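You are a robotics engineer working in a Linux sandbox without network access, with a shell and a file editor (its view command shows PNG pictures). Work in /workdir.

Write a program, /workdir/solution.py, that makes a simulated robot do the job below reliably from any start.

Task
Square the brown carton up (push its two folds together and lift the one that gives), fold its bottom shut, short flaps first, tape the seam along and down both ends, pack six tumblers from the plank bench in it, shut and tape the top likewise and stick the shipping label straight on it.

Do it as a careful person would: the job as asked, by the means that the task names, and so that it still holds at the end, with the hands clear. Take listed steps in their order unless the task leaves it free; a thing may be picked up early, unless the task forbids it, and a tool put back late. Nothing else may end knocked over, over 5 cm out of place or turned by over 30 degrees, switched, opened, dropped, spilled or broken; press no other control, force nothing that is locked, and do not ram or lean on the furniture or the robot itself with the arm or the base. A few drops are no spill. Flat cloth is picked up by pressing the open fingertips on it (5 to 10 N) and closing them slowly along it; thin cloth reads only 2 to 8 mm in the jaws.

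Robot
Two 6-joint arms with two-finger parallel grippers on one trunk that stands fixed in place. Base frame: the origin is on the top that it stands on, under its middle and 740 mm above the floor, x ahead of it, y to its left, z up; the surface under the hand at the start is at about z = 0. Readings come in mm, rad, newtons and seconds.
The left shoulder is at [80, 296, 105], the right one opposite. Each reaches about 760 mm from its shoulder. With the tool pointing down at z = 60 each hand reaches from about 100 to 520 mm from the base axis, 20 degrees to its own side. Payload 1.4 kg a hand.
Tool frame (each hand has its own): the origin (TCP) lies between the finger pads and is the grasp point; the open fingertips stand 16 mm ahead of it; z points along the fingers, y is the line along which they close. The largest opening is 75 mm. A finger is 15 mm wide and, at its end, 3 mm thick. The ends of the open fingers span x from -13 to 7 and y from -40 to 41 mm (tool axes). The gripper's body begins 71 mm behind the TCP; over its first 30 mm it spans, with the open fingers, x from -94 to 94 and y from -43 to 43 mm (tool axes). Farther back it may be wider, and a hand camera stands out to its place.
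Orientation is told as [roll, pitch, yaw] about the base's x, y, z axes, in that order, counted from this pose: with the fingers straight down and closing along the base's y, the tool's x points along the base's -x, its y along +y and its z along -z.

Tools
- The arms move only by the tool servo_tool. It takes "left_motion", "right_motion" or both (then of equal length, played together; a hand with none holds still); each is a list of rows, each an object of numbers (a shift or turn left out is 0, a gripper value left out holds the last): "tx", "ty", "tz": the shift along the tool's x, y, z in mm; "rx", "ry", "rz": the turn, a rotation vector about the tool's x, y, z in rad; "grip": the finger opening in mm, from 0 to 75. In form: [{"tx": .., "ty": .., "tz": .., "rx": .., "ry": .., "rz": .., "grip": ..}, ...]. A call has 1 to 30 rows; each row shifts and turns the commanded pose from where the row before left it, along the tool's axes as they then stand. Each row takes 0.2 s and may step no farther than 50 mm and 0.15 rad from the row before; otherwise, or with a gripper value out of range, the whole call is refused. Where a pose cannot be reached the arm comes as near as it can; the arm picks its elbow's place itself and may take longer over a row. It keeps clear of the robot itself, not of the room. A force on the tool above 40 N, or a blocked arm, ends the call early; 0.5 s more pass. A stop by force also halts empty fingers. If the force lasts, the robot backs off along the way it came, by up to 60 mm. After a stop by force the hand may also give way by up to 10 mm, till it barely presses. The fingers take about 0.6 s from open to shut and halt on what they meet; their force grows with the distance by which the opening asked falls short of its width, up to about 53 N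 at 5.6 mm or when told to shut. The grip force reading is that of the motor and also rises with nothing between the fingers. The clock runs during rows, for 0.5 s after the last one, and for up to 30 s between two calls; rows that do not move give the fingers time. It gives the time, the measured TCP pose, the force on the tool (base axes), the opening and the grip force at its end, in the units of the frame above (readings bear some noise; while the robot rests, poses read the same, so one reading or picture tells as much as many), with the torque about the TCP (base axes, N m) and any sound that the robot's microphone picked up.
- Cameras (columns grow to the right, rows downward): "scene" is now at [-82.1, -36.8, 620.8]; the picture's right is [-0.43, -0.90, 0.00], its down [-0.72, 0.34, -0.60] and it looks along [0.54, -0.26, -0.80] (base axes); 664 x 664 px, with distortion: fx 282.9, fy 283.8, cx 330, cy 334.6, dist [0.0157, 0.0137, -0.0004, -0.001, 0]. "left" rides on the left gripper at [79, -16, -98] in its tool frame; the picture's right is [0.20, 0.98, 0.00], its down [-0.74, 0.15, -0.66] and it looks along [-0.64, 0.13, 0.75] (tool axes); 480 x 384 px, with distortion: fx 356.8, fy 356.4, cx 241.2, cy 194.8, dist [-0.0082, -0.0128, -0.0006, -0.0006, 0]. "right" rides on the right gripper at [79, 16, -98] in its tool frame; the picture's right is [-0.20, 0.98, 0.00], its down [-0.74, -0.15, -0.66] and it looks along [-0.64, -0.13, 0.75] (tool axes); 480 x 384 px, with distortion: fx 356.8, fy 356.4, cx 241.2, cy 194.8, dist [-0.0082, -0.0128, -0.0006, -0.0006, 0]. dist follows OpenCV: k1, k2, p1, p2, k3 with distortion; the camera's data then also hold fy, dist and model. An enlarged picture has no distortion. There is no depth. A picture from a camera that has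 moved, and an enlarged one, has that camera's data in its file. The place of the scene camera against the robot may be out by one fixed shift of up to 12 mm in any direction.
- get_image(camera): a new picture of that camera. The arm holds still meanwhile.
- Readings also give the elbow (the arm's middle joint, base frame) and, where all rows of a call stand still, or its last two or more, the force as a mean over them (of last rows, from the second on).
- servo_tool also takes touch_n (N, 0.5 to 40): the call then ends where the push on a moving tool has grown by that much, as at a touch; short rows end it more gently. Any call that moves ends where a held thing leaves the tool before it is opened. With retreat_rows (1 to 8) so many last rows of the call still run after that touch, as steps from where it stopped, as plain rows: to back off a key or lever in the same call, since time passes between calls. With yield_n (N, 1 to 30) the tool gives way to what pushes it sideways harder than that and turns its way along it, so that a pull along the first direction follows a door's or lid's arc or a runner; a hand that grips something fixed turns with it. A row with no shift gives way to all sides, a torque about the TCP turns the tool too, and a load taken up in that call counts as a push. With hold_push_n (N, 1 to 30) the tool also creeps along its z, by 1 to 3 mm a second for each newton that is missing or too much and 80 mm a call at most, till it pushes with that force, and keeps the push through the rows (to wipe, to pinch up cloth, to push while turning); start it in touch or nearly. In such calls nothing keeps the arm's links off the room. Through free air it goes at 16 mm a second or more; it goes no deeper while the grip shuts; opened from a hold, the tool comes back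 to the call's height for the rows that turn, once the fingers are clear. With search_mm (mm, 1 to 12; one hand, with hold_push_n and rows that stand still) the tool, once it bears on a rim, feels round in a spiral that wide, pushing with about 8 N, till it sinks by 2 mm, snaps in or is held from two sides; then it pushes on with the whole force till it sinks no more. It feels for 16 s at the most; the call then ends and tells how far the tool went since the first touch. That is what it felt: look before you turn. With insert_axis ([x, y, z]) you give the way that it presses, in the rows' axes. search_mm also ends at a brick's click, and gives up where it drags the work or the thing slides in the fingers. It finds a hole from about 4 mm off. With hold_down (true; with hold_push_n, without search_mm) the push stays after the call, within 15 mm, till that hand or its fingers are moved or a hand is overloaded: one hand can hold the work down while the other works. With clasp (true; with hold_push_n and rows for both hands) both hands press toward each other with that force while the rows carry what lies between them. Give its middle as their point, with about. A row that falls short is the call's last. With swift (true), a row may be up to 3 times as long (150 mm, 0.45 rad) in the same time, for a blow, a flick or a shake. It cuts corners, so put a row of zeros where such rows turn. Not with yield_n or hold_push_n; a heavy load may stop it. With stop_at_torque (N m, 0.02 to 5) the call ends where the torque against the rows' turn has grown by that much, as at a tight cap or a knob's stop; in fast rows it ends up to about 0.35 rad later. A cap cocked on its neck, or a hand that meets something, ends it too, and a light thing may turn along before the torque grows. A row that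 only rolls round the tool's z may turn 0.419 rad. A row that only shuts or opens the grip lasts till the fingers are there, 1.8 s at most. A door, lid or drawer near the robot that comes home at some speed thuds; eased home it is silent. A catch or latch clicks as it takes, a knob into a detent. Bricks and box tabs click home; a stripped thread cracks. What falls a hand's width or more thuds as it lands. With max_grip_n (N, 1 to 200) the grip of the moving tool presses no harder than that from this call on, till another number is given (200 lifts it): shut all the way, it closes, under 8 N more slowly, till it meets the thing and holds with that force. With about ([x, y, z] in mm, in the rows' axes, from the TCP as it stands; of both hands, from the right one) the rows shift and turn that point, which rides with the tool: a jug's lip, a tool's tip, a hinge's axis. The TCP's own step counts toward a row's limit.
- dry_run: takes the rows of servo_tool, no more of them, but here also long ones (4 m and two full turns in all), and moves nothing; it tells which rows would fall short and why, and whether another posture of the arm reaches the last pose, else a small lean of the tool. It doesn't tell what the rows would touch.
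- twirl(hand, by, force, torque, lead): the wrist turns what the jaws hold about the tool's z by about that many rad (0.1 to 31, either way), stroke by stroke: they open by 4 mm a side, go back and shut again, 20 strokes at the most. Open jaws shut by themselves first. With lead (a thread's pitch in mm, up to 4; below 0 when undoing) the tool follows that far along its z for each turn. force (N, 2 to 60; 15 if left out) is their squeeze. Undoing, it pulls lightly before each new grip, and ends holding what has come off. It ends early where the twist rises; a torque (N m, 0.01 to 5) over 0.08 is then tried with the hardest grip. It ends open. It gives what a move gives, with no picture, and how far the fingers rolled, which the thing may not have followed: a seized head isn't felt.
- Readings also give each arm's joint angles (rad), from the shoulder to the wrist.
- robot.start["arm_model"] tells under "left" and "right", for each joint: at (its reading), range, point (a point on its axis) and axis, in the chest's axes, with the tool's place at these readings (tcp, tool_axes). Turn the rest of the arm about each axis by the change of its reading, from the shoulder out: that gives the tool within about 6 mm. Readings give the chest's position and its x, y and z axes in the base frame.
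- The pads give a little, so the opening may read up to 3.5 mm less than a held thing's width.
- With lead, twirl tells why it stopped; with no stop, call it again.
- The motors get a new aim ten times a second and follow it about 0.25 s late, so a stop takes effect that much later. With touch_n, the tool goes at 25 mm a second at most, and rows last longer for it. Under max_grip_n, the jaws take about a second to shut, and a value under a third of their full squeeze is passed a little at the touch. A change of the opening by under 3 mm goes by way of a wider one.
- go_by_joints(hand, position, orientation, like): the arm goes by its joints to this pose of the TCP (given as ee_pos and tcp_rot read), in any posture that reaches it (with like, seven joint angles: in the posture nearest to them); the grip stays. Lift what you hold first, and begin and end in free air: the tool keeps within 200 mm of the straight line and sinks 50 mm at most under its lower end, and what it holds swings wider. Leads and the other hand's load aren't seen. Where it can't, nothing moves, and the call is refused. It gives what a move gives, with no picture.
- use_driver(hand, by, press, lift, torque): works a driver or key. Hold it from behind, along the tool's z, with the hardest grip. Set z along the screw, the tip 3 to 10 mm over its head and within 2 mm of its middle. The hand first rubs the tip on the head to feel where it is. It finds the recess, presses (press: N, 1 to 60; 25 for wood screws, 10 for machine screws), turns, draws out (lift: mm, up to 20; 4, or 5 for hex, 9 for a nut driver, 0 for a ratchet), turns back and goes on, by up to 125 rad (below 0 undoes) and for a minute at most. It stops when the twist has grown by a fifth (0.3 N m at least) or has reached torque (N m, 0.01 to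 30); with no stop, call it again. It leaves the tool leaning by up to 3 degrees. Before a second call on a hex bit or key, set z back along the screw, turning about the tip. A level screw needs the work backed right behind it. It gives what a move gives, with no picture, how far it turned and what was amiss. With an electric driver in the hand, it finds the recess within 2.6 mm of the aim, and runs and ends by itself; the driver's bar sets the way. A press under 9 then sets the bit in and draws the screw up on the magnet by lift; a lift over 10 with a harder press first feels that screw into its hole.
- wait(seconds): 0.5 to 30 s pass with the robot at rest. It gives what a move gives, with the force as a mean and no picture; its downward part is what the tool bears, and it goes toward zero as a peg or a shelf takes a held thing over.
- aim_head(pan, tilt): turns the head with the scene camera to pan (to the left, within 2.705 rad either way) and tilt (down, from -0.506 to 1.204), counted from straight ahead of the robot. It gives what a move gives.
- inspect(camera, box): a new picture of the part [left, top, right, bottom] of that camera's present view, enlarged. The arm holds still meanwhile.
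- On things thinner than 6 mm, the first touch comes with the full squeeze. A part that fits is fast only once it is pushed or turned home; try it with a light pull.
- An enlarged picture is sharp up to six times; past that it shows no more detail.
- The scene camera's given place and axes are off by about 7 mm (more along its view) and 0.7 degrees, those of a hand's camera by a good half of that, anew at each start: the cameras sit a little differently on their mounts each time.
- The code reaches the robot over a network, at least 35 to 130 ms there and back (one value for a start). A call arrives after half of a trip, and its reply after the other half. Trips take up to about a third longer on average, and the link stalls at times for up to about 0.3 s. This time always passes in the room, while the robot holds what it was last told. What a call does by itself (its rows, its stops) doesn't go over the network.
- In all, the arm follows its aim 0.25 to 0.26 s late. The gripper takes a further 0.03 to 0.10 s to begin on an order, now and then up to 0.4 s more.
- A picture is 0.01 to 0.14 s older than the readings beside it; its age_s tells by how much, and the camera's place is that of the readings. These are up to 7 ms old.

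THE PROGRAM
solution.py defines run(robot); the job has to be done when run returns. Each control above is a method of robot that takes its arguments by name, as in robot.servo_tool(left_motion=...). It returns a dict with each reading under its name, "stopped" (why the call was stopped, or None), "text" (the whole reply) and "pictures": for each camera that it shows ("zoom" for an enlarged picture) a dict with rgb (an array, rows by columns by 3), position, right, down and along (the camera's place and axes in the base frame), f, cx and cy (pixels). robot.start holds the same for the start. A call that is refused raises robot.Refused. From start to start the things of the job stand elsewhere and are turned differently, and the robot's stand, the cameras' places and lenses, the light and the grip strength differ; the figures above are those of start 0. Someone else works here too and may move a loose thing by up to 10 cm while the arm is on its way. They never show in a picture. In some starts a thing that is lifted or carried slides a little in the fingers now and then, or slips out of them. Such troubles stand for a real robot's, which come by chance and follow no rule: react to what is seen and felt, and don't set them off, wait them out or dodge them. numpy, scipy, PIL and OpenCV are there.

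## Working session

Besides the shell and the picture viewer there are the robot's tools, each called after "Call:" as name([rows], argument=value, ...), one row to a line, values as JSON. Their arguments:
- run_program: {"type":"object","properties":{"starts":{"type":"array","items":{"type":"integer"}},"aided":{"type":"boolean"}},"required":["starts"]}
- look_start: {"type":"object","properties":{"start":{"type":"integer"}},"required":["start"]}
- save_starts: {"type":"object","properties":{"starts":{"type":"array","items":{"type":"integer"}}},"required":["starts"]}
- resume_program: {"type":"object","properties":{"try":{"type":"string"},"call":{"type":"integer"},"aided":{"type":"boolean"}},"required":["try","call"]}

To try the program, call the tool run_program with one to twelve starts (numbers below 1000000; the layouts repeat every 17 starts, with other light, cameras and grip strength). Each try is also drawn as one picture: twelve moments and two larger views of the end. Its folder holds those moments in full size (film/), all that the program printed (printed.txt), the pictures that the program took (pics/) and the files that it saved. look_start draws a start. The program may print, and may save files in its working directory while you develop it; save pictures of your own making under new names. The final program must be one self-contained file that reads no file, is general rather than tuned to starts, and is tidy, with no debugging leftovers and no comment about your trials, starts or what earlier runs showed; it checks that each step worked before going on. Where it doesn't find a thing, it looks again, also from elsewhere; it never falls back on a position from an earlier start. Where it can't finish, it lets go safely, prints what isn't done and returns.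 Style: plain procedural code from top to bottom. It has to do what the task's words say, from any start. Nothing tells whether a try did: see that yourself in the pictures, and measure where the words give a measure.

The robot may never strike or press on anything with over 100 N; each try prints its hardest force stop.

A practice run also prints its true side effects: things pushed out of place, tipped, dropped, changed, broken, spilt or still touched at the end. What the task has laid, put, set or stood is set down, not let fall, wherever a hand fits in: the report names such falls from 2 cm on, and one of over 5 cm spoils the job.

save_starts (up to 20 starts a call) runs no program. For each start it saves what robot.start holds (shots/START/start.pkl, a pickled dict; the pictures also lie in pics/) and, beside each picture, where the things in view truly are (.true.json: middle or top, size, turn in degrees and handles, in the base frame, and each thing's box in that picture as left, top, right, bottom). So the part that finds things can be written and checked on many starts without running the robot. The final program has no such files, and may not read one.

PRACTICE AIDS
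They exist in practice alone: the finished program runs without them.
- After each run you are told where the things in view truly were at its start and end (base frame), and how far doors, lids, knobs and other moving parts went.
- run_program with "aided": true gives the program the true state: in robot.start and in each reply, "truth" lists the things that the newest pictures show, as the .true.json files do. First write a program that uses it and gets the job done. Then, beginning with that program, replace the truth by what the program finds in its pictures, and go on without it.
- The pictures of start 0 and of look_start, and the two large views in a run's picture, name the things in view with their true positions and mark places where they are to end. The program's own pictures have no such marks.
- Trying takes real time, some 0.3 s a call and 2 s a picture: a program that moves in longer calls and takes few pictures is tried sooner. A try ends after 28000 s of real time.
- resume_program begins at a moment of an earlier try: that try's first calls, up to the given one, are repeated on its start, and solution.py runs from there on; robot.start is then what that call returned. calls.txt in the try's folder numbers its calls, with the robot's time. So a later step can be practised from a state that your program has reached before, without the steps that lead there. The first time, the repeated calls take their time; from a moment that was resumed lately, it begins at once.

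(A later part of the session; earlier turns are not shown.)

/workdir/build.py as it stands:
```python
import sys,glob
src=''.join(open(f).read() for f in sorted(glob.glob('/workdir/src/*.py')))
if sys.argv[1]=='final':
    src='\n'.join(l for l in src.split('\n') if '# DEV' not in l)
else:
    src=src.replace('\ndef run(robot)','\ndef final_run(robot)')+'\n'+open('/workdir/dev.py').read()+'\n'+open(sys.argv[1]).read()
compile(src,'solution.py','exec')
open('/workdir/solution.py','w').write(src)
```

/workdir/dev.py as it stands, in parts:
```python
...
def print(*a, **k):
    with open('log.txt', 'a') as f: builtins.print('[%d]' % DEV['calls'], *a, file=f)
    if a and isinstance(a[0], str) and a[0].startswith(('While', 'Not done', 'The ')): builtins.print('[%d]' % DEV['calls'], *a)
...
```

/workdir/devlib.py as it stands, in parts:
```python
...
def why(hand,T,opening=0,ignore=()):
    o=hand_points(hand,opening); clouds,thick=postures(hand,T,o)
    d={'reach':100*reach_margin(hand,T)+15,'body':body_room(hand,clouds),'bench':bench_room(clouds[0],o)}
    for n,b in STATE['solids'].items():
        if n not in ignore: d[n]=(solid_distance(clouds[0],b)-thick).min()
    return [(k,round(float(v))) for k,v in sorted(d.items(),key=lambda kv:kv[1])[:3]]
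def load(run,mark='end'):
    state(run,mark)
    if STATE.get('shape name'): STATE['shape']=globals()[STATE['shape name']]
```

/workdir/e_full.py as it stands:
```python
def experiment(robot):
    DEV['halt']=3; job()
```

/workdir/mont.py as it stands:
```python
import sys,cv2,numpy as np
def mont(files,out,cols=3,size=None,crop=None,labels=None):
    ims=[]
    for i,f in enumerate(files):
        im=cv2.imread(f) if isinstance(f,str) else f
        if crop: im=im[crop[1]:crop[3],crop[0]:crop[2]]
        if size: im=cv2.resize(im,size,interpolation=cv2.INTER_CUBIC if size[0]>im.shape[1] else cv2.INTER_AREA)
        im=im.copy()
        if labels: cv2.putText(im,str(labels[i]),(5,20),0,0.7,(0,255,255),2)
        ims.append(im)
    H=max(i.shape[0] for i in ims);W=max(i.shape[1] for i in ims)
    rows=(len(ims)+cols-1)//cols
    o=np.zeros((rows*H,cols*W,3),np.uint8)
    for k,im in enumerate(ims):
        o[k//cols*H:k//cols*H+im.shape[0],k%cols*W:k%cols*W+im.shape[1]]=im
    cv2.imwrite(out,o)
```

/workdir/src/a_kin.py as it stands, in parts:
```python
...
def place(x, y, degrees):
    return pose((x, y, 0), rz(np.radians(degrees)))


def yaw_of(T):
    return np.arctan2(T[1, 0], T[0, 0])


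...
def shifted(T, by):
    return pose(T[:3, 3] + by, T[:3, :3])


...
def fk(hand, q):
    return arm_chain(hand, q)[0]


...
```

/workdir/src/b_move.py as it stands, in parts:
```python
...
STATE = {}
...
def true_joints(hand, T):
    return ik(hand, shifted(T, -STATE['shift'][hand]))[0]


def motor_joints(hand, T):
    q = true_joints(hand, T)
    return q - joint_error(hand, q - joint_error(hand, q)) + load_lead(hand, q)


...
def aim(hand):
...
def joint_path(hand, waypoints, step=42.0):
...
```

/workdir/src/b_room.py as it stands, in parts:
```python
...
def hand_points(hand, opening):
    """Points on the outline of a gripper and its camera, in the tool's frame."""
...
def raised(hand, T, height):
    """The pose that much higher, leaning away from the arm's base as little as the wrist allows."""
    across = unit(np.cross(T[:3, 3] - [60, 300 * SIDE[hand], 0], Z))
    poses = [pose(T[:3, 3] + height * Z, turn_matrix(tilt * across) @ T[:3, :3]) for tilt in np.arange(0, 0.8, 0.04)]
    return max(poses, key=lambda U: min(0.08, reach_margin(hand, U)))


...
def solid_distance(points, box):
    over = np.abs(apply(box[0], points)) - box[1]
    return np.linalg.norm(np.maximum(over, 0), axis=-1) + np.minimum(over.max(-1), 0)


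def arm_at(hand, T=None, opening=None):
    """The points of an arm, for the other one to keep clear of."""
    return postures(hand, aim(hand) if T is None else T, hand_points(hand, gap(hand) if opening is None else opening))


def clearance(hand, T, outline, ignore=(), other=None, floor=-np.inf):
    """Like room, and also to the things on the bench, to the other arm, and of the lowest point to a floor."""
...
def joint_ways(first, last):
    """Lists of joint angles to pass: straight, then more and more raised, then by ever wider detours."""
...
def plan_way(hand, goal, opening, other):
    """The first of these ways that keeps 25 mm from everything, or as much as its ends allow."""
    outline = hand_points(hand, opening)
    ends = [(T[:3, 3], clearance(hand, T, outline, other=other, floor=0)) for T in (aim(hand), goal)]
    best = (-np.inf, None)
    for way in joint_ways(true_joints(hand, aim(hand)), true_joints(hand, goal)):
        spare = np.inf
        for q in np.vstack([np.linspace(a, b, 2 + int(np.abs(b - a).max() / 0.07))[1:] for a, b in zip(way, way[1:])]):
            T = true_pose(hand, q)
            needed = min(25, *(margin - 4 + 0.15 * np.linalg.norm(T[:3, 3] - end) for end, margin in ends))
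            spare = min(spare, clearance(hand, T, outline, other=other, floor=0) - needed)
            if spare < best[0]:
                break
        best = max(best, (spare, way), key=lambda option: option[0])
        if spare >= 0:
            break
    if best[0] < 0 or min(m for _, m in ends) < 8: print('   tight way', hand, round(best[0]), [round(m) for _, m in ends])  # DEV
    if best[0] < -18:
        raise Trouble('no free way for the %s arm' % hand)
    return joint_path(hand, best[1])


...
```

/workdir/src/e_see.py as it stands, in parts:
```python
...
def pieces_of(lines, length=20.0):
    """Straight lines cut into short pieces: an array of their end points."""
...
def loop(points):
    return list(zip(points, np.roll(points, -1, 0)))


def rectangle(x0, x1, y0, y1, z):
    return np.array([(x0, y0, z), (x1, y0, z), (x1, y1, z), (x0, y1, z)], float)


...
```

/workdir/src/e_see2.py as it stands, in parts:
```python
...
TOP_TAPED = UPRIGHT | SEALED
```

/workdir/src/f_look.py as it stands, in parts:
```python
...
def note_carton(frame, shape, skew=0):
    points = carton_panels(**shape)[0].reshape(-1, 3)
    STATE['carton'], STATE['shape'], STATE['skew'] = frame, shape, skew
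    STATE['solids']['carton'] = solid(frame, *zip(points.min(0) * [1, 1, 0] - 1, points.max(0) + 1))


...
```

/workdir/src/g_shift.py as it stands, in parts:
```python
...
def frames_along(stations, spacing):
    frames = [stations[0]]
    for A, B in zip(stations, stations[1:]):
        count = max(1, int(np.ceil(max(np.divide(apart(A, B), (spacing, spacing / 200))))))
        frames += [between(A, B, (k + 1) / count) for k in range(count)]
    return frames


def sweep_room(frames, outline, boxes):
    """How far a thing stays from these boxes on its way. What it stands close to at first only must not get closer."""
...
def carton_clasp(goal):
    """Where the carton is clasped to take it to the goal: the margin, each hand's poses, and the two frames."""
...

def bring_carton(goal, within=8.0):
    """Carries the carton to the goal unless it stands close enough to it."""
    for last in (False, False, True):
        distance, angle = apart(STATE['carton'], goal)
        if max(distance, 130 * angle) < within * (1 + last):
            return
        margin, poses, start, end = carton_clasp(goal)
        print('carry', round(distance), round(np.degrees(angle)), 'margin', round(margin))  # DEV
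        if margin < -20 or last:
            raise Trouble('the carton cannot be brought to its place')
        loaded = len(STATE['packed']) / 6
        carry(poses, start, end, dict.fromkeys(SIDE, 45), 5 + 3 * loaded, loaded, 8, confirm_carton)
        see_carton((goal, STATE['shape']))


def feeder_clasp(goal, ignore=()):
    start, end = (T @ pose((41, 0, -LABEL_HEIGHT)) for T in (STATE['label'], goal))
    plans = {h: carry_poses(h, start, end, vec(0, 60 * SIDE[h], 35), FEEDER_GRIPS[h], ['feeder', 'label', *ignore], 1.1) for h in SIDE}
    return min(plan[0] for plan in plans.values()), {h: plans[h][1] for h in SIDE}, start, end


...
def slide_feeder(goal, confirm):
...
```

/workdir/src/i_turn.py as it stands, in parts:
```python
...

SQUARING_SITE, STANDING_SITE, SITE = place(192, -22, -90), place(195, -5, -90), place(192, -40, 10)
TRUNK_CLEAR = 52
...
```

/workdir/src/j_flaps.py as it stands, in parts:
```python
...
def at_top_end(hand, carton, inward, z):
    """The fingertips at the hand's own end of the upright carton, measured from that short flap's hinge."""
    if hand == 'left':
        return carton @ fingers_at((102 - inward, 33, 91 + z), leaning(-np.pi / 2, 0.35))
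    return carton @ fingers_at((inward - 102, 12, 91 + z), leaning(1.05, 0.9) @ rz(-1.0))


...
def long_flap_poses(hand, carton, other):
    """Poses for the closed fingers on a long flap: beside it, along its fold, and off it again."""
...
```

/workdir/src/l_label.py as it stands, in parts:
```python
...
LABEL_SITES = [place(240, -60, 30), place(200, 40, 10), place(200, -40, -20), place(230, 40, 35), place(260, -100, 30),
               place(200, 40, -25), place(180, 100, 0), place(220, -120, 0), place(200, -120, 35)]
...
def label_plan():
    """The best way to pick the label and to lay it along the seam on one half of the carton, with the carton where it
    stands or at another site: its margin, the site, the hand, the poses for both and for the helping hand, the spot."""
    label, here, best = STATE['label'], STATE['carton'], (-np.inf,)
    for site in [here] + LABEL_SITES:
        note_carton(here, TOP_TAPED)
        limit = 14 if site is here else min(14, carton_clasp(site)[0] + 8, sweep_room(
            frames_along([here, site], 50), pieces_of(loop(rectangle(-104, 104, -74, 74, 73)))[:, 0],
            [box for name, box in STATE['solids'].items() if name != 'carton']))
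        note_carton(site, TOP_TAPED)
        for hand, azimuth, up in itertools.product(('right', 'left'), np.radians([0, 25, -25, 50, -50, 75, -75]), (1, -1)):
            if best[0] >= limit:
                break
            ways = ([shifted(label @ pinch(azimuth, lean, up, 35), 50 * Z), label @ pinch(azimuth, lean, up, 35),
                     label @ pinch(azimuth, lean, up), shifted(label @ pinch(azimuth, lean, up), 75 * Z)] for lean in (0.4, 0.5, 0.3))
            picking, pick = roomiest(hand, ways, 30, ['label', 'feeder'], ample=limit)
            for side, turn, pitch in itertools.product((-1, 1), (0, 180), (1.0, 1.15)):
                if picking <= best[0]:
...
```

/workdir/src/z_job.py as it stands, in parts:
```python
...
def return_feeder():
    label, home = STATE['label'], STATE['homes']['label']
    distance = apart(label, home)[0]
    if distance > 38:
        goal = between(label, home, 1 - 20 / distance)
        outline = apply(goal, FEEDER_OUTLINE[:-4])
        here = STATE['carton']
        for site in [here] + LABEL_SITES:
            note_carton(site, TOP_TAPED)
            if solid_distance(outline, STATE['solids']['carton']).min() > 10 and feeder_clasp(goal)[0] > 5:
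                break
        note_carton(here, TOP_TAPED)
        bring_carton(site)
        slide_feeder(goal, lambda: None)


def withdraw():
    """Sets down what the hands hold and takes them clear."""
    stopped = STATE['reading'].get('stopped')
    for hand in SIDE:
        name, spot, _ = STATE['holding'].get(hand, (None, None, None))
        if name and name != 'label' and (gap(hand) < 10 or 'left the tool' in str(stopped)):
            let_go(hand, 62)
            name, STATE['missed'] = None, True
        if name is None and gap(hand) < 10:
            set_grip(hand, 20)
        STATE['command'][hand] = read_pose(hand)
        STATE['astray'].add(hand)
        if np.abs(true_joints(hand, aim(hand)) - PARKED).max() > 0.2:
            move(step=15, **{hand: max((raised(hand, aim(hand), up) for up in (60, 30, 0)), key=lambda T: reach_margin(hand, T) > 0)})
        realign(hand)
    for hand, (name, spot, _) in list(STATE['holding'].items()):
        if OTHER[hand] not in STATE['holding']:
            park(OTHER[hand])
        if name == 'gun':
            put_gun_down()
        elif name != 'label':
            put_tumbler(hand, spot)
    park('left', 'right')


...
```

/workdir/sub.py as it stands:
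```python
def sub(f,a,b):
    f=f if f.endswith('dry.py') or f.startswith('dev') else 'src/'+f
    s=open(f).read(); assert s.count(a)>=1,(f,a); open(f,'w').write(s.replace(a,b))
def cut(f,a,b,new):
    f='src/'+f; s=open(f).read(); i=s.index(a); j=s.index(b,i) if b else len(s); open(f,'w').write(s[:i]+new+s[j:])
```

```bash
cd /workdir && cat src/k_tape.py
```

```text
# ---------------------------------------------------------------- taping

PALM, PALM_PUSH = vec(7, 0, 10), 13.0
GUN_GRIP = pose((25, 0, -2), np.diag([1.0, -1, -1]) @ ry(0.17))
GUN_OUTLINE = np.vstack([ring_of(radius, centre + z * Z, count) for z in (-26, 26)
                         for centre, radius, count in ((ROLL, ROLL_RADIUS, 10), (ROLLER, 12, 4), (vec(219, -9, 0), 3, 1))]
                        + [(u, 0, z) for u in (-64, 0) for z in (-16, 16)])
GUN_PARTS, GUN_OPENING, GUN_WEIGHT, GUN_BALANCE = ('gun', 'handle'), 48, 3.6, vec(105, 10, 0)


def gun_grasp_room(gun):
    grasp = gun @ GUN_GRIP
    return roomiest('right', [[grasp, raised('right', grasp, 100)]], GUN_OPENING, GUN_PARTS)[0]


def confirm_gun():
    """Finds the gun's handle in the right hand's camera, close to where it was."""
    gun = STATE['gun']
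    seen, _ = fit_gun(view := look('right'), gun)
    values, inside = sample(view, apply(seen, level_grid(-50, 45, -5, 5, 4, 14)), red_parts(view).astype(np.float32))
    red = values[inside].mean() if inside.any() else 0
    offset = apply(inverse(gun) @ seen, GUN_GRIP[:3, 3]) - GUN_GRIP[:3, 3]
    print('confirm gun', round(red, 2), offset.round(1), np.degrees(apart(seen, gun)[1]).round(1))  # DEV
    if red < 0.5 or np.linalg.norm(offset) > 14 or apart(seen, gun)[1] > 0.1:
        raise Trouble('the tape gun has been moved')
    return shifted(gun, gun[:3, :3] @ offset)


def gun_dragged(gun, spot, shift):
    """Where the gun ends when one spot of it is taken along by that shift: it swings till its friction trails."""
    friction = GUN_BALANCE + 17 * X * (shift @ rz(bearing(gun[:3, 3]))[:, 0] < 0)
    for _ in range(10):
        swung = 1.4e-4 * np.cross(gun[:3, :3] @ (spot - friction), shift / 10)[2]
        gun = shifted(gun @ pose(spot, rz(swung)) @ pose(-spot), shift / 10)
    return gun


def tip_drag(spots):
    """Poses for the shut fingertips on these spots, as steep as the reach allows: their pads grip only when steep."""
    way = []
    for spot in spots:
        poses = (fingers_at(spot, leaning(bearing(spot), tilt), DRAG_TIP) for tilt in np.arange(0.3, 0.76, 0.05))
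        way.append(next((T for T in poses if reach_margin('right', T) > 0.07 and true_joints('right', T)[2] > 0.7), None))
        if way[-1] is None:
            return None
    return [raised('right', way[0], 50), *way, raised('right', way[-1], 50)], 0, DRAG_TIP


def edge_drag(spots):
    """Poses for the hand on its side, which reaches farther: the upper finger's pad on these spots near the edge of the
    gun's roll, the lower finger before the roll."""
    point = vec(1.5, 25, 16)
    way = [fingers_at(spot, leaning(bearing(spot), 0.92) @ rz(np.pi / 2), point) for spot in spots]
    if all(reach_margin('right', T) > 0.025 for T in way):
        return [shifted(way[0], rz(bearing(spots[0])) @ (-22, 0, 25)), *way, shifted(way[-1], rz(bearing(spots[-1])) @ (-25, 0, 30))], 50, point
    return None


def slide_gun(way, opening, point):
    """Presses a point of the hand on the gun and takes it along, in one go that begins and ends with a light touch."""
    travel({'right': opening}, right=way[0])
    move(step=10, right=[between(way[1], way[0], 0.3), pushing('right', way[1], -3 * Z, point)])
    level = np.clip(apply(where('right'), point)[2] - apply(way[1], point)[2], -10, 10) * Z
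    stretch = [shifted(T, level) for T in way[1:-1] + way[-2:-1]]
    pull = BENCH_FRICTION * (8 + GUN_WEIGHT) * unit(apply(stretch[-1], point) - apply(stretch[0], point))
    forces = [-8 * Z] + [pull - 8 * Z] * len(stretch) + [-3 * Z]
    move(step=30, right=[pushing('right', T, force, point) for T, force in zip([stretch[0], *stretch, stretch[-1]], forces)])
    print('   slid', level[2].round(), (apply(where('right'), point) - apply(stretch[-1], point)).round())  # DEV
    move(step=15, right=[between(way[-2], way[-1], 0.25), way[-1]])


def drag_gun(goal):
    """Slides the gun a stretch toward the goal, pressing on that spot of its roll which lets it swing the right way.
    Tells whether there was a way to get it closer."""
    def miss(T):
        return np.linalg.norm(apply(T, GUN_BALANCE) - apply(goal, GUN_BALANCE)) + 150 * apart(T, goal)[1]

    gun, options = STATE['gun'], []
    outward = rz(bearing(apply(gun, ROLL)) - yaw_of(gun))
    holds = [(tip_drag, off, (np.linalg.norm(off - 6 * X) / 15) ** 4) for off in patch(-30, 30, -30, 30, 6) if off @ off < 900]
    holds += [(edge_drag, vec(-inside, side, 0), inside + abs(side) / 2) for inside in (26, 31, 36, 41) for side in range(-20, 16, 5)]
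    for length, (poses, off, risk) in itertools.product((160, 130, 100, 70, 40), holds):
        spot = ROLL + outward @ off + 26 * Z
        shift = apply(goal, spot) - apply(gun, spot)
        shift *= min(1, length / np.linalg.norm(shift))
        end = gun_dragged(gun, spot, shift)
        if miss(end) < miss(gun) - 12 and (poses is tip_drag or length <= 130):
            options.append((miss(end) + risk, poses, np.linspace(apply(gun, spot), apply(end, spot), 2 + int(np.linalg.norm(shift) / 25)), end))
    boxes = [box for name, box in STATE['solids'].items() if name not in GUN_PARTS]
    for _, poses, spots, end in sorted(options, key=lambda option: option[0]):
        plan = poses(spots)
        if (plan and roomiest('right', [plan[0]], plan[1], GUN_PARTS)[0] > 2
                and sweep_room(frames_along([gun, end], 60), GUN_OUTLINE, boxes) > 10):
            print('drag gun', poses.__name__, (outward.T @ (apply(inverse(gun), spots[0]) - ROLL)).round(), (spots[-1] - spots[0]).round(), end[:2, 3].round(), np.degrees(yaw_of(end)).round())  # DEV
            slide_gun(*plan)
            note_gun(end)
            see_gun()
            return True
    return False


def gun_berth():
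    """The nearest place where the hand can grip the gun from above, and to which it has a free way."""
    def on_bench(T):
        grid, free = STATE['wood']
        return apart(T, STATE['homes']['gun'])[0] < 45 or free.ravel()[np.linalg.norm(grid - apply(T, 60 * X), axis=2).argmin()] > 60

    gun = STATE['gun']
    if gun_grasp_room(gun) > 17:
        return gun
    boxes = [box for name, box in STATE['solids'].items() if name not in GUN_PARTS] + WORK_ZONE
    goals = (shifted(gun, shift) @ place(0, 0, turn) for turn in (0, -15, 15, -30, 30) for shift in patch(-480, 60, -150, 480, 30))
    goals = sorted((T for T in goals if 165 < base_distance('right', T[:3, 3]) < 410), key=lambda T: np.dot(apart(T, gun), (1, 150)))
    return next((T for T in goals if on_bench(T) and sweep_room(frames_along([gun, T], 60), GUN_OUTLINE, boxes) > 20
                 and gun_grasp_room(T) > 22), gun)


def gun_lane():
    """The part of the bench that the gun will be slid over, once the carton and the tumblers are gone from it."""
    solids = STATE['solids']
    STATE['solids'] = {name: box for name, box in solids.items() if name != 'carton' and name not in STATE['tumblers']}
    berth = gun_berth()
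    STATE['solids'] = solids
    return [solid(T, (-64, 250), (-50, 100), (0, 100)) for T in frames_along([STATE['gun'], berth], 60) if berth is not STATE['gun']]


def draw_gun_near():
    """Slides the gun over the bench till the hand can grip it from above."""
    for _ in range(8):
        berth = gun_berth()
        print('gun goal', berth[:2, 3], np.degrees(yaw_of(berth)))  # DEV
        if berth is STATE['gun'] or not drag_gun(berth):
            break
    if gun_grasp_room(STATE['gun']) < 3:
        raise Trouble('the tape gun cannot be brought within reach')


def note_gun_grip(grip):
    STATE['gun grip'] = grip
    STATE['held']['right'] = apply(inverse(grip), GUN_OUTLINE)
    STATE['load']['right'] = (GUN_WEIGHT, apply(inverse(grip), GUN_BALANCE))


def take_gun():
    see_gun()
    draw_gun_near()
    travel({'right': GUN_OPENING}, right=raised('right', STATE['gun'] @ GUN_GRIP, 80))
    gun = confirm_gun()
    grasp = gun @ GUN_GRIP
    move(step=15, right=shifted(grasp, 30 * Z))
    steer('right', grasp, within=2.5)
    if not 17 < set_grip('right', 0, max_grip_n=200) < 27:
        set_grip('right', GUN_OPENING)
        raise Trouble('the fingers have missed the tape gun')
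    held = inverse(gun) @ where('right')
    STATE['holding']['right'] = ('gun', gun, None)
    note_gun_grip(pose((held[0, 3], 0, held[2, 3]), np.diag([1.0, -1, -1]) @ ry(np.arcsin(held[0, 2]))))
    for part in GUN_PARTS:
        del STATE['solids'][part]
    move(step=15, right=[shifted(grasp, 30 * Z), raised('right', grasp, 100)])


def put_gun_down():
    gun = STATE['holding']['right'][1]
    spot = gun @ STATE['gun grip']
    travel(right=raised('right', spot, 100))
    move(step=15, right=shifted(spot, 25 * Z))
    lead = steer('right', shifted(spot, 10 * Z), within=3)
    move(step=5, right=shifted(spot, lead - 4 * Z))
    STATE['load']['right'] = (0, None)
    move(step=5, right=shifted(spot, lead))
    let_go('right', GUN_OPENING)
    note_gun(gun)
    move(step=20, right=[shifted(spot, 30 * Z), raised('right', spot, 80)])


def tape_end_in(view, gun):
    """How far along and across the gun the tape round its roller lies from where it should, and how surely."""
    sight = apply(inverse(gun), view['T'][:3, 3]) - ROLLER
    rim = ROLLER + 12 * unit(np.cross(Z, sight)) * np.sign(-sight[1])
    grid = level_grid(-60, 45, -70, 70, 0.5) @ rx(np.pi / 2).T
    shares = cv2.morphologyEx(tape_shares(view, apply(gun, rim + grid)), cv2.MORPH_OPEN, np.ones((5, 41)))
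    shares = cv2.morphologyEx(shares, cv2.MORPH_CLOSE, np.ones((45, 1)))  # bridges the gloss on the roller
    tape = np.zeros((121, 129), np.float32)
    tape[36:], tape[60:, 16:-16], tape[36:60, 16:-16] = -1, 1, -1
    scores = cv2.filter2D(shares - 0.5, -1, tape / np.abs(tape).sum())
    return grid[scores > scores.max() - 0.005].mean(0), scores.max()


def true_up_gun():
    """Sees how the gun has slid and swung in the fingers, and allows for it."""
    grip = STATE['gun grip']
    gun = where('right') @ inverse(grip)
    (along, _, sideways), score = tape_end_in(look_at(corners(gun, (170, 290), (-44,), (-70, 70))), gun)
    print('gun along, sideways', along.round(1), sideways.round(1), score.round(2))  # DEV
    if score < 0.25 or abs(along) > 30:
        raise Trouble('the tape gun is not in the hand as it should be')
    note_gun_grip(pose(grip[:3, 3] - along * X, ry(sideways / 190) @ grip[:3, :3]))


def gun_pose(carton, along, z, slope):
    """The gun with its roller that far along the seam toward the robot, its handle raised by slope (degrees)."""
    c, s = np.cos(np.radians(slope)), np.sin(np.radians(slope))
    return carton @ fingers_at((-along, 0, z), np.array([[c, s, 0], [0, 0, -1], [-s, c, 0]]), ROLLER) @ STATE['gun grip']


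def palm_spot(top, spots, opening):
    """The roomiest of these (x, y, lean, yaw) for laying the left hand's fingers on the carton, straight edges down."""
    ways = ([STATE['carton'] @ on_wall(vec(x, y, top + 4), rz(yaw) @ -Y, 0 * Z, lean)] for x, y, lean, yaw in spots)
    margin, way = roomiest('left', ways, opening, ['carton'], extra=lambda T: pushing_room('left', T, -PALM_PUSH * Z, opening))
    print('palm', margin)  # DEV
    return way[0]


def tape_seam(shut, depth):
    """The left hand holds the flaps shut; the gun rolls up the far end, along the seam and down the near end, that deep
    on both. Tells whether it laid one unbroken strip and cut it off."""
    top, forward, sideways = shut['height'] + 47.5, STATE['carton'][:3, 0], STATE['carton'][:3, 1]
    offset = np.zeros(3)

    def roller():
        return apply(inverse(STATE['gun grip']), ROLLER)

    def reached():
        return tip_in(STATE['carton'], 'right', roller()) - top * Z

    def roll(*stations):
        """Each station: along, height over the top, slope, and the pushes toward the robot and down."""
        carton = STATE['carton'] @ pose(offset)
        move(step=7, turn=0.06, right=[pushing('right', gun_pose(carton, along, top + z, slope), -onward * forward - down * Z, roller())
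                                       for along, z, slope, onward, down in stations])
        offset[1] = np.clip(offset[1] - 0.6 * reached()[1], -15, 15)
        print('   roll', stations[-1], reached().round(), offset.round(), STATE['reading'].get('heard') or '')  # DEV
        return str(STATE['reading'].get('heard'))

    def roll_on_top(along, slope):
        heard = roll((along, 12, slope, 1, 5.3))
        if along + reached()[0] > 22:
            raise Trouble('the roller is caught')
        offset[0] = np.clip(offset[0] - 0.5 * (along + reached()[0]), -12, 12)
        offset[2] = np.clip(reached()[2] - 12, -12, 12)
        return heard

    def press(T, down, z=0, back=0):
        return pushing('left', shifted(T, z * Z + back * sideways), -down * Z, PALM if T is across else TIP)

    across = palm_spot(top, [(-44, -22, 0.1 if top > 130 else 0.17, -0.4)], 50)
    travel({'left': 50}, left=shifted(across, 75 * Z))
    confirm_carton()
    move(step=10, left=[press(across, 1, z=45), press(across, 1, z=22, back=7), press(across, 1, z=10, back=9),
                        press(across, 4, back=9), press(across, 7, back=9)])
    lean_on('left', 2 * forward - PALM_PUSH * Z, PALM)
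    view, bare = carton_view(STATE['carton'], shut, 20), shut | {'taped': False}
    carton, support, skew = fit_skewed(view, bare, fit_carton(view, bare, STATE['carton'], 16, 0.08)[0])
    DEV_CARTON(carton, [support, skew])  # DEV
    if support < 0.55:
        raise Trouble('the flaps do not lie shut under the hand')
    note_carton(carton, STATE['shape'], skew)
    STATE['solids']['carton'] = solid(carton, (-105, 105), (-75, 75), (0, top))
    beside = palm_spot(top, [(10, 55, lean, yaw) for yaw in (-0.5, -0.7, -0.3) for lean in (0.5, 0.65)], 10)
    travel(right=gun_pose(carton, -130, top + 40, 88))
    true_up_gun()
    for push in (5.5, 7.5, None):
        if push is None:
            roll((-130, 40, 88, 0, 0))
            raise Trouble('the tape does not take on the far end')
        roll((-130, -depth, 88, 0, 0))
        heard = roll((-116, -depth, 88, 0, 0), (-116, -depth, 88, 1.5, -0.5), (-116, -depth, 88, 3, -1), (-116, -depth, 88, push, -1))
        heard += roll((-116, -25, 88, push, -0.5))
        middle = roll((-116, -4, 88, push, -0.5))
        if 'rip' in heard + middle:
            break
        roll((-130, -4, 88, 0, 0))
    middle += roll((-116, -4, 88, 1.5, 0))
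    offset[0] = np.clip(reached()[0] - 114, -6, 6)
    middle += roll((-116, 8, 88, 1.5, -1))
    for hop in (20, 28, 36):
        middle += roll((-112, hop, 88, 0.5, -1), (-94, hop, 88, 0, 0))
        if reached()[0] < 102:
            break
    middle += roll((-94, 12, 88, 0.5, 3)) + roll_on_top(-88, 88) + roll_on_top(-48, 88)
    snap()  # DEV
    move(step=12, left=[press(across, 2, back=9), press(across, 0, z=20)])
    move(step=12, grips={'left': 10}, left=[press(beside, 0, z=25), press(beside, 4), press(beside, 7)])
    lean_on('left', -PALM_PUSH * Z)
    for station in ((-10, 70), (35, 55), (70, 42), (92, 35)):
        middle += roll_on_top(*station)
    middle += roll((102, 12, 30, 1, 4.5), (112, 12, 30, 1, 1), (128, 8, 30, 0, 0))
    offset[[0, 2]] = 0, offset[2] / 2
    middle += roll((128, -15, 30, 0, 0))
    lean_on('left', -2 * forward - PALM_PUSH * Z)
    middle += roll((116, -15, 30, -3, 0.5), (116, -15, 30, -6, 0.7), (116, -27, 30, -6, 0.7))
    roll((116, -depth, 30, -6, 0.7))
    snap()  # DEV
    down = reached()[2] < 14 - depth
    cut = any('snap' in roll((116, -depth, slope, -4, 0)) for slope in (42, 52, 62))
    roll((135, -depth, 50, 0, 0), (145, 30, 55, 0, 0))
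    move(step=15, left=[press(beside, 2), press(beside, 0, z=60)])
    return down and cut and 'rip' in middle and 'snap' not in middle


def tape_shows():
    """Whether the last picture of the carton shows tape all along the seam and down the near end."""
    top = STATE['shape']['height'] + 48
    lines = ([(x, y, top) for x in range(-96, 97, 6) for y in (-12, 12)], [(-104, y, top - z) for z in range(6, 33, 4) for y in (-12, 12)])
    shares = [tape_shares(STATE['carton view'], apply(STATE['carton'], [line])).mean() for line in lines]
    print('tape shows', shares)  # DEV
    return shares[0] > 0.9 and shares[1] > 0.8
```

```bash
cd /workdir && sed -n 60,200p devlib.py | grep -n "^def " ; grep -B6 -A3 TROUBLE /tmp/mc/307.txt | cut -c1-200; grep -B8 -A3 TROUBLE /tmp/mc/210.txt | cut -c1-200; grep -n "def note_carton" -A14 src/f_look.py; grep -n "TOP_CREASED\s*=\|^FLAT\|^TUBE\|^UPRIGHT" src/*.py
```

```text
3:def survey(n):
9:def err(T,t,dyaw=0,local=(0,0,0)):
12:def draw(view,pieces,col=(255,0,0)):
16:def overlay(run,n):
24:def why(hand,T,opening=0,ignore=()):
30:def load(run,mark='end'):
== turn_upright cpu 1 sim 37 
== pack cpu 1 sim 172 
   tight way right 3 [59, -4]
== fold_top_short_flaps cpu 0 sim 44 crease_top_short_flaps.r.body=2
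long flap right 16.9
   tight way right -19 [14, 28]
TROUBLE fold_top no free way for the right arm ['fold_top', 'fold_top_long_flaps', 'travel', 'plan_way']
{}
gun from home 0.0 0.0
gun from home 0.0 0.0
== return_gun cpu 0 sim 0 
label plan 14 [208.05 -38.23] 5 right 50.0 1
label [  0. -26.] 0.0 [100.  76.]
== stick_label cpu 3 sim 68 lay_label.r.feeder=-33
carry 79 5 margin -11
carry 8 2 margin -21
TROUBLE return_feeder the carton cannot be brought to its place ['return_feeder', 'bring_carton']
{('carry', 'left', 'body'): -7}
5:def note_carton(frame, shape, skew=0):
6-    points = carton_panels(**shape)[0].reshape(-1, 3)
7-    STATE['carton'], STATE['shape'], STATE['skew'] = frame, shape, skew
8-    STATE['solids']['carton'] = solid(frame, *zip(points.min(0) * [1, 1, 0] - 1, points.max(0) + 1))
9-
10-
11-def note_label(label):
12-    STATE['label'] = label
13-    STATE['solids']['feeder'] = solid(label, (-26, 92), (-60, 60), (-75, 0))
14-    if 'labelled' not in STATE:
15-        STATE['solids']['label'] = solid(label, (-50, -26), (-38, 38), (-75, 2))
16-
17-
18-def note_gun(gun):
19-    STATE['gun'] = gun
src/e_see.py:218:FLAT_EDGES = pieces_of([((x, s * 48, FLAT_TOP), (x, s * 112, FLAT_TOP)) for s in (1, -1) for x in (-169, -33, -27.5, 167)]
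src/e_see2.py:74:FLAT = {'height': 0}
src/e_see2.py:75:TUBE = {'height': 74, 'lie': rx(np.pi / 2)}
src/e_see2.py:82:UPRIGHT = {'height': 49, 'lower': (90, 90)}
src/e_see2.py:83:TOP_CREASED = UPRIGHT | {'upper': (66, 66, 0, 0)}
```

```bash
cd /workdir && sed -n 83,100p devlib.py; cat > t.py <<'E'
from devlib import *
load('/tmp/dry307')
c=STATE['carton']; print(c[:2,3],np.degrees(yaw_of(c)))
way=long_flap_poses('right',c,arm_at('left'))
o=arm_at('left'); out=hand_points('right',0)
A=aim('right')
print(why('right',A), clearance('right',A,out,other=o))
for dx,dy,up in itertools.product((0,),(0,-30,-60,-90,-120),(0,25,50)):
    T=raised('right',shifted(A,c[:3,:3]@(dx,dy,0)),up)
    print(dx,dy,up,round(clearance('right',T,out,other=o)),round(clearance('right',T,out,['carton'],other=o)),why('right',T))
E
python3 t.py
```

```text
def why(hand,T,opening=0,ignore=()):
    o=hand_points(hand,opening); clouds,thick=postures(hand,T,o)
    d={'reach':100*reach_margin(hand,T)+15,'body':body_room(hand,clouds),'bench':bench_room(clouds[0],o)}
    for n,b in STATE['solids'].items():
        if n not in ignore: d[n]=(solid_distance(clouds[0],b)-thick).min()
    return [(k,round(float(v))) for k,v in sorted(d.items(),key=lambda kv:kv[1])[:3]]
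def load(run,mark='end'):
    state(run,mark)
    if STATE.get('shape name'): STATE['shape']=globals()[STATE['shape name']]
[189.3  -48.81] 10.884849009950438
long flap right 16.886577623175214
[('body', 14), ('carton', 16), ('reach', 83)] 14.434118532239644
0 0 0 14 14 [('body', 14), ('carton', 16), ('reach', 83)]
0 0 25 14 14 [('body', 14), ('carton', 16), ('reach', 85)]
0 0 50 14 14 [('body', 14), ('carton', 25), ('reach', 76)]
0 -30 0 -3 -3 [('body', -3), ('carton', 16), ('reach', 80)]
0 -30 25 16 16 [('body', 16), ('carton', 16), ('reach', 72)]
0 -30 50 25 27 [('carton', 25), ('body', 27), ('reach', 64)]
0 -60 0 -19 -19 [('body', -19), ('carton', 16), ('reach', 62)]
0 -60 25 -7 -7 [('body', -7), ('carton', 16), ('reach', 54)]
0 -60 50 5 5 [('body', 5), ('carton', 25), ('reach', 47)]
0 -90 0 -46 -46 [('body', -46), ('carton', 18), ('reach', 37)]
0 -90 25 -32 -32 [('body', -32), ('carton', 18), ('reach', 29)]
0 -90 50 -19 -19 [('body', -19), ('reach', 22), ('carton', 26)]
0 -120 0 -45 -45 [('body', -52), ('reach', 0), ('carton', 36)]
0 -120 25 -53 -53 [('body', -40), ('reach', -8), ('carton', 36)]
0 -120 50 -61 -61 [('body', -28), ('reach', -16), ('carton', 44)]
```

```bash
cd /workdir && cat > t.py <<'E'
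from devlib import *
for seed in (307,501):
  load('/tmp/dry%d'%seed)
  c=STATE['carton']; print(c[:2,3],np.degrees(yaw_of(c)))
  way=long_flap_poses('right',c,arm_at('left'))
  o=arm_at('left'); out=hand_points('right',0)
  for inward,z in ((-22,46),(-22,96),(-10,105),(0,110),(10,120)):
    T=at_top_end('right',c,inward,z)
    STATE['command']['right']=fk('right',motor_joints('right',T))
    print(inward,z,round(clearance('right',T,out,other=o)),why('right',T))
    try: plan_way('right',way[0],0,o)
    except Trouble as e: print(e)
E
python3 t.py
```

```text
[189.3  -48.81] 10.884849009950438
long flap right 16.886577623175214
-22 46 14 [('body', 14), ('carton', 16), ('reach', 83)]
   tight way right -19 [14, 28]
no free way for the right arm
-22 96 14 [('body', 14), ('carton', 25), ('reach', 76)]
   tight way right -11 [14, 28]
-10 105 7 [('body', 7), ('carton', 27), ('reach', 76)]
   tight way right -2 [7, 28]
0 110 4 [('body', 4), ('carton', 31), ('reach', 77)]
   tight way right 0 [4, 28]
10 120 4 [('body', 4), ('carton', 41), ('reach', 77)]
   tight way right 1 [4, 28]Traceback (most recent call last):
  File "/workdir/t.py", line 3, in <module>
    load('/tmp/dry%d'%seed)
    ~~~~^^^^^^^^^^^^^^^^^^^
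  File "/workdir/devlib.py", line 90, in load
    state(run,mark)
    ~~~~~^^^^^^^^^^
  File "/workdir/devlib.py", line 54, in state
    def state(run,mark='end'): STATE.update(pickle.load(open(rundir(run)+'/mark_%s.pkl'%mark,'rb'))[0])
                                                        ~~~~^^^^^^^^^^^^^^^^^^^^^^^^^^^^^^^^^^^^^^
FileNotFoundError: [Errno 2] No such file or directory: '/tmp/dry501/mark_end.pkl'
```

```bash
cd /workdir && cat > t.py <<'E'
from sub import sub, cut
sub('b_room.py',"""    best = (-np.inf, None)
    for way in joint_ways(true_joints(hand, aim(hand)), true_joints(hand, goal)):
        spare = np.inf
""","""    best = (-np.inf,)
    for way in joint_ways(true_joints(hand, aim(hand)), true_joints(hand, goal)):
        spare = least = np.inf
""")
sub('b_room.py',"""            spare = min(spare, clearance(hand, T, outline, other=other, floor=0) - needed)
""","""            margin = clearance(hand, T, outline, other=other, floor=0)
            spare, least = min(spare, margin - needed), min(least, margin)
""")
sub('b_room.py',"needed = min(25, *(margin - 4 + 0.15 * np.linalg.norm(T[:3, 3] - end) for end, margin in ends))","needed = min(25, *(there - 4 + 0.15 * np.linalg.norm(T[:3, 3] - end) for end, there in ends))")
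sub('b_room.py',"best = max(best, (spare, way), key","best = max(best, (spare, least, way), key")
sub('b_room.py',"round(best[0]), [round(m)","round(best[0]), round(best[1]), [round(m)")
sub('b_room.py',"if best[0] < -18:","if best[0] < -18 and best[1] < -2:")
sub('b_room.py',"joint_path(hand, best[1])","joint_path(hand, best[2])")
sub('i_turn.py',"place(192, -22, -90)","place(194, -22, -93)")
cut('z_job.py',"        here = STATE['carton']\n        for site in [here] + LABEL_SITES:","def withdraw","""        here, options = STATE['carton'], []
        for site in [here] + LABEL_SITES:
            carrying = np.inf if site is here else carrying_room(site)
            note_carton(site, TOP_TAPED)
            options.append((min(carrying, solid_distance(outline, STATE['solids']['carton']).min() - 5, feeder_clasp(goal)[0], 5), site))
            note_carton(here, TOP_TAPED)
        bring_carton(max(options, key=lambda option: option[0])[1], 14)
        slide_feeder(goal, lambda: None)


""")
cut('l_label.py',"        limit = 14 if site is here","        note_carton(site, TOP_TAPED)","        limit = 14 if site is here else min(14, carrying_room(site))\n")
sub('g_shift.py',"def bring_carton(",'''def carrying_room(goal):
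    """The least margin of the hands and of the shut carton on its way to the goal."""
    outline = pieces_of(loop(rectangle(-104, 104, -74, 74, 73)))[:, 0]
    boxes = [box for name, box in STATE['solids'].items() if name != 'carton']
    return min(carton_clasp(goal)[0] + 8, sweep_room(frames_along([STATE['carton'], goal], 50), outline, boxes))


def bring_carton(''')
sub('g_shift.py',"for last in (False, False, True):","for tried in range(4):")
sub('g_shift.py',"< within * (1 + last):","< within * (1, 1, 2, 2.5)[tried]:")
sub('g_shift.py',"if margin < -20 or last:","if margin < -20 or tried == 3:")
E
python3 t.py; sed -i "s/        for site in \[here\] + LABEL_SITES:\n            carrying/XX/" src/z_job.py; time ./mc 210 310 303 307 202 209; for n in 210 310 303 307 202 209; do echo "## $n"; grep -E "TROUBLE|carry|tight|slide f" /tmp/mc/$n.txt | cut -c1-150 | tr '\n' ';'; tail -1 /tmp/mc/$n.txt | cut -c1-150; done
```

```text
## 210
slide feeder 14;carry 57 1 margin 12;   tight way left 16 7 [-10, 56];   tight way right 15 5 [-10, 59];   tight way right 4 -9 [59, -9];   tight way right 16 5 [-9, 59];   tight way right 4 1 [59, 1];   tight way right 4 -4 [2, -4];   tight way right 0 -1 [-4, 27];carry 79 30 margin 14;slide feeder 7.1;== return_feeder cpu 2 sim 35 
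## 310
slide feeder 14;carry 52 8 margin 5;   tight way left 5 7 [6, 19];   tight way left 14 4 [-10, 59];   tight way right 16 6 [-10, 58];   tight way right 4 4 [58, 4];   tight way right 11 13 [4, 58];carry 5 6 margin 14;carry 10 2 margin 3;   tight way left 4 3 [8, 3];carry 1 5 margin 11;== turn_upright cpu 1 sim 60 carry.l.body=4;   tight way right 4 5 [58, 5];   tight way right 4 7 [8, 7];   tight way right 3 10 [7, 26];carry 13 3 margin 4;   tight way left 4 4 [59, 4];carry 4 4 margin 13;carry 89 38 margin 14;slide feeder 6.7;== return_feeder cpu 2 sim 36 
## 303
   tight way left 4 6 [59, 6];carry 62 8 margin -15;== stand_bottom_up cpu 0 sim 26 carry.l.body=-10;   tight way left 15 5 [-10, 59];   tight way right 14 4 [-10, 59];   tight way right 4 -9 [59, -9];   tight way right 16 5 [-9, 59];carry 3 4 margin 14;   tight way right 4 -5 [59, -5];   tight way left 6 10 [7, 13];   tight way right 4 2 [7, 2];   tight way right -14 -10 [2, 27];carry 16 0 margin 14;== return_feeder cpu 0 sim 0 
## 307
carry 43 2 margin 9;   tight way left 15 5 [-10, 59];   tight way right 15 5 [-10, 59];   tight way right 4 -9 [59, -9];   tight way right 15 4 [-9, 59];carry 6 5 margin 14;carry 13 1 margin 14;   tight way right 3 -4 [59, -4];   tight way right -19 6 [14, 28];carry 10 2 margin 14;== return_feeder cpu 0 sim 0 
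## 202
slide feeder 12.9;carry 55 0 margin 14;   tight way left 14 4 [-10, 55];   tight way right 16 6 [-10, 59];   tight way right 4 -9 [59, -9];   tight way right 16 5 [-9, 59];carry 8 4 margin 14;carry 12 2 margin 14;carry 16 0 margin 14;   tight way left 10 14 [6, 21];   tight way right -10 15 [16, 27];carry 7 8 margin 14;carry 7 5 margin 14;slide feeder 14;== return_feeder cpu 1 sim 15 
## 209
slide feeder 14;carry 51 1 margin 6;   tight way left 14 4 [-10, 57];   tight way right 15 6 [-10, 59];   tight way right 4 4 [59, 4];   tight way right 9 11 [4, 59];carry 15 5 margin 14;carry 1 5 margin 14;carry 6 8 margin 14;   tight way right 3 -5 [59, -5];   tight way right 4 -11 [1, -11];   tight way right 7 -7 [-11, 27];   tight way left 19 18 [-1, 57];slide feeder 14;== return_feeder cpu 1 sim 16 
real	0m52.330s
user	1m39.336s
sys	0m0.360s
```

```bash
cd /workdir && python3 build.py e_full.py && rm -f /tmp/mc/*.txt && (nohup ./mc $(for k in 2 3 4 5 6 7; do for n in 00 01 02 03 04 06 07 09 10 12 14 16; do echo $k$n; done; done) >/dev/null 2>&1 &)
```

```text
(no output)
```

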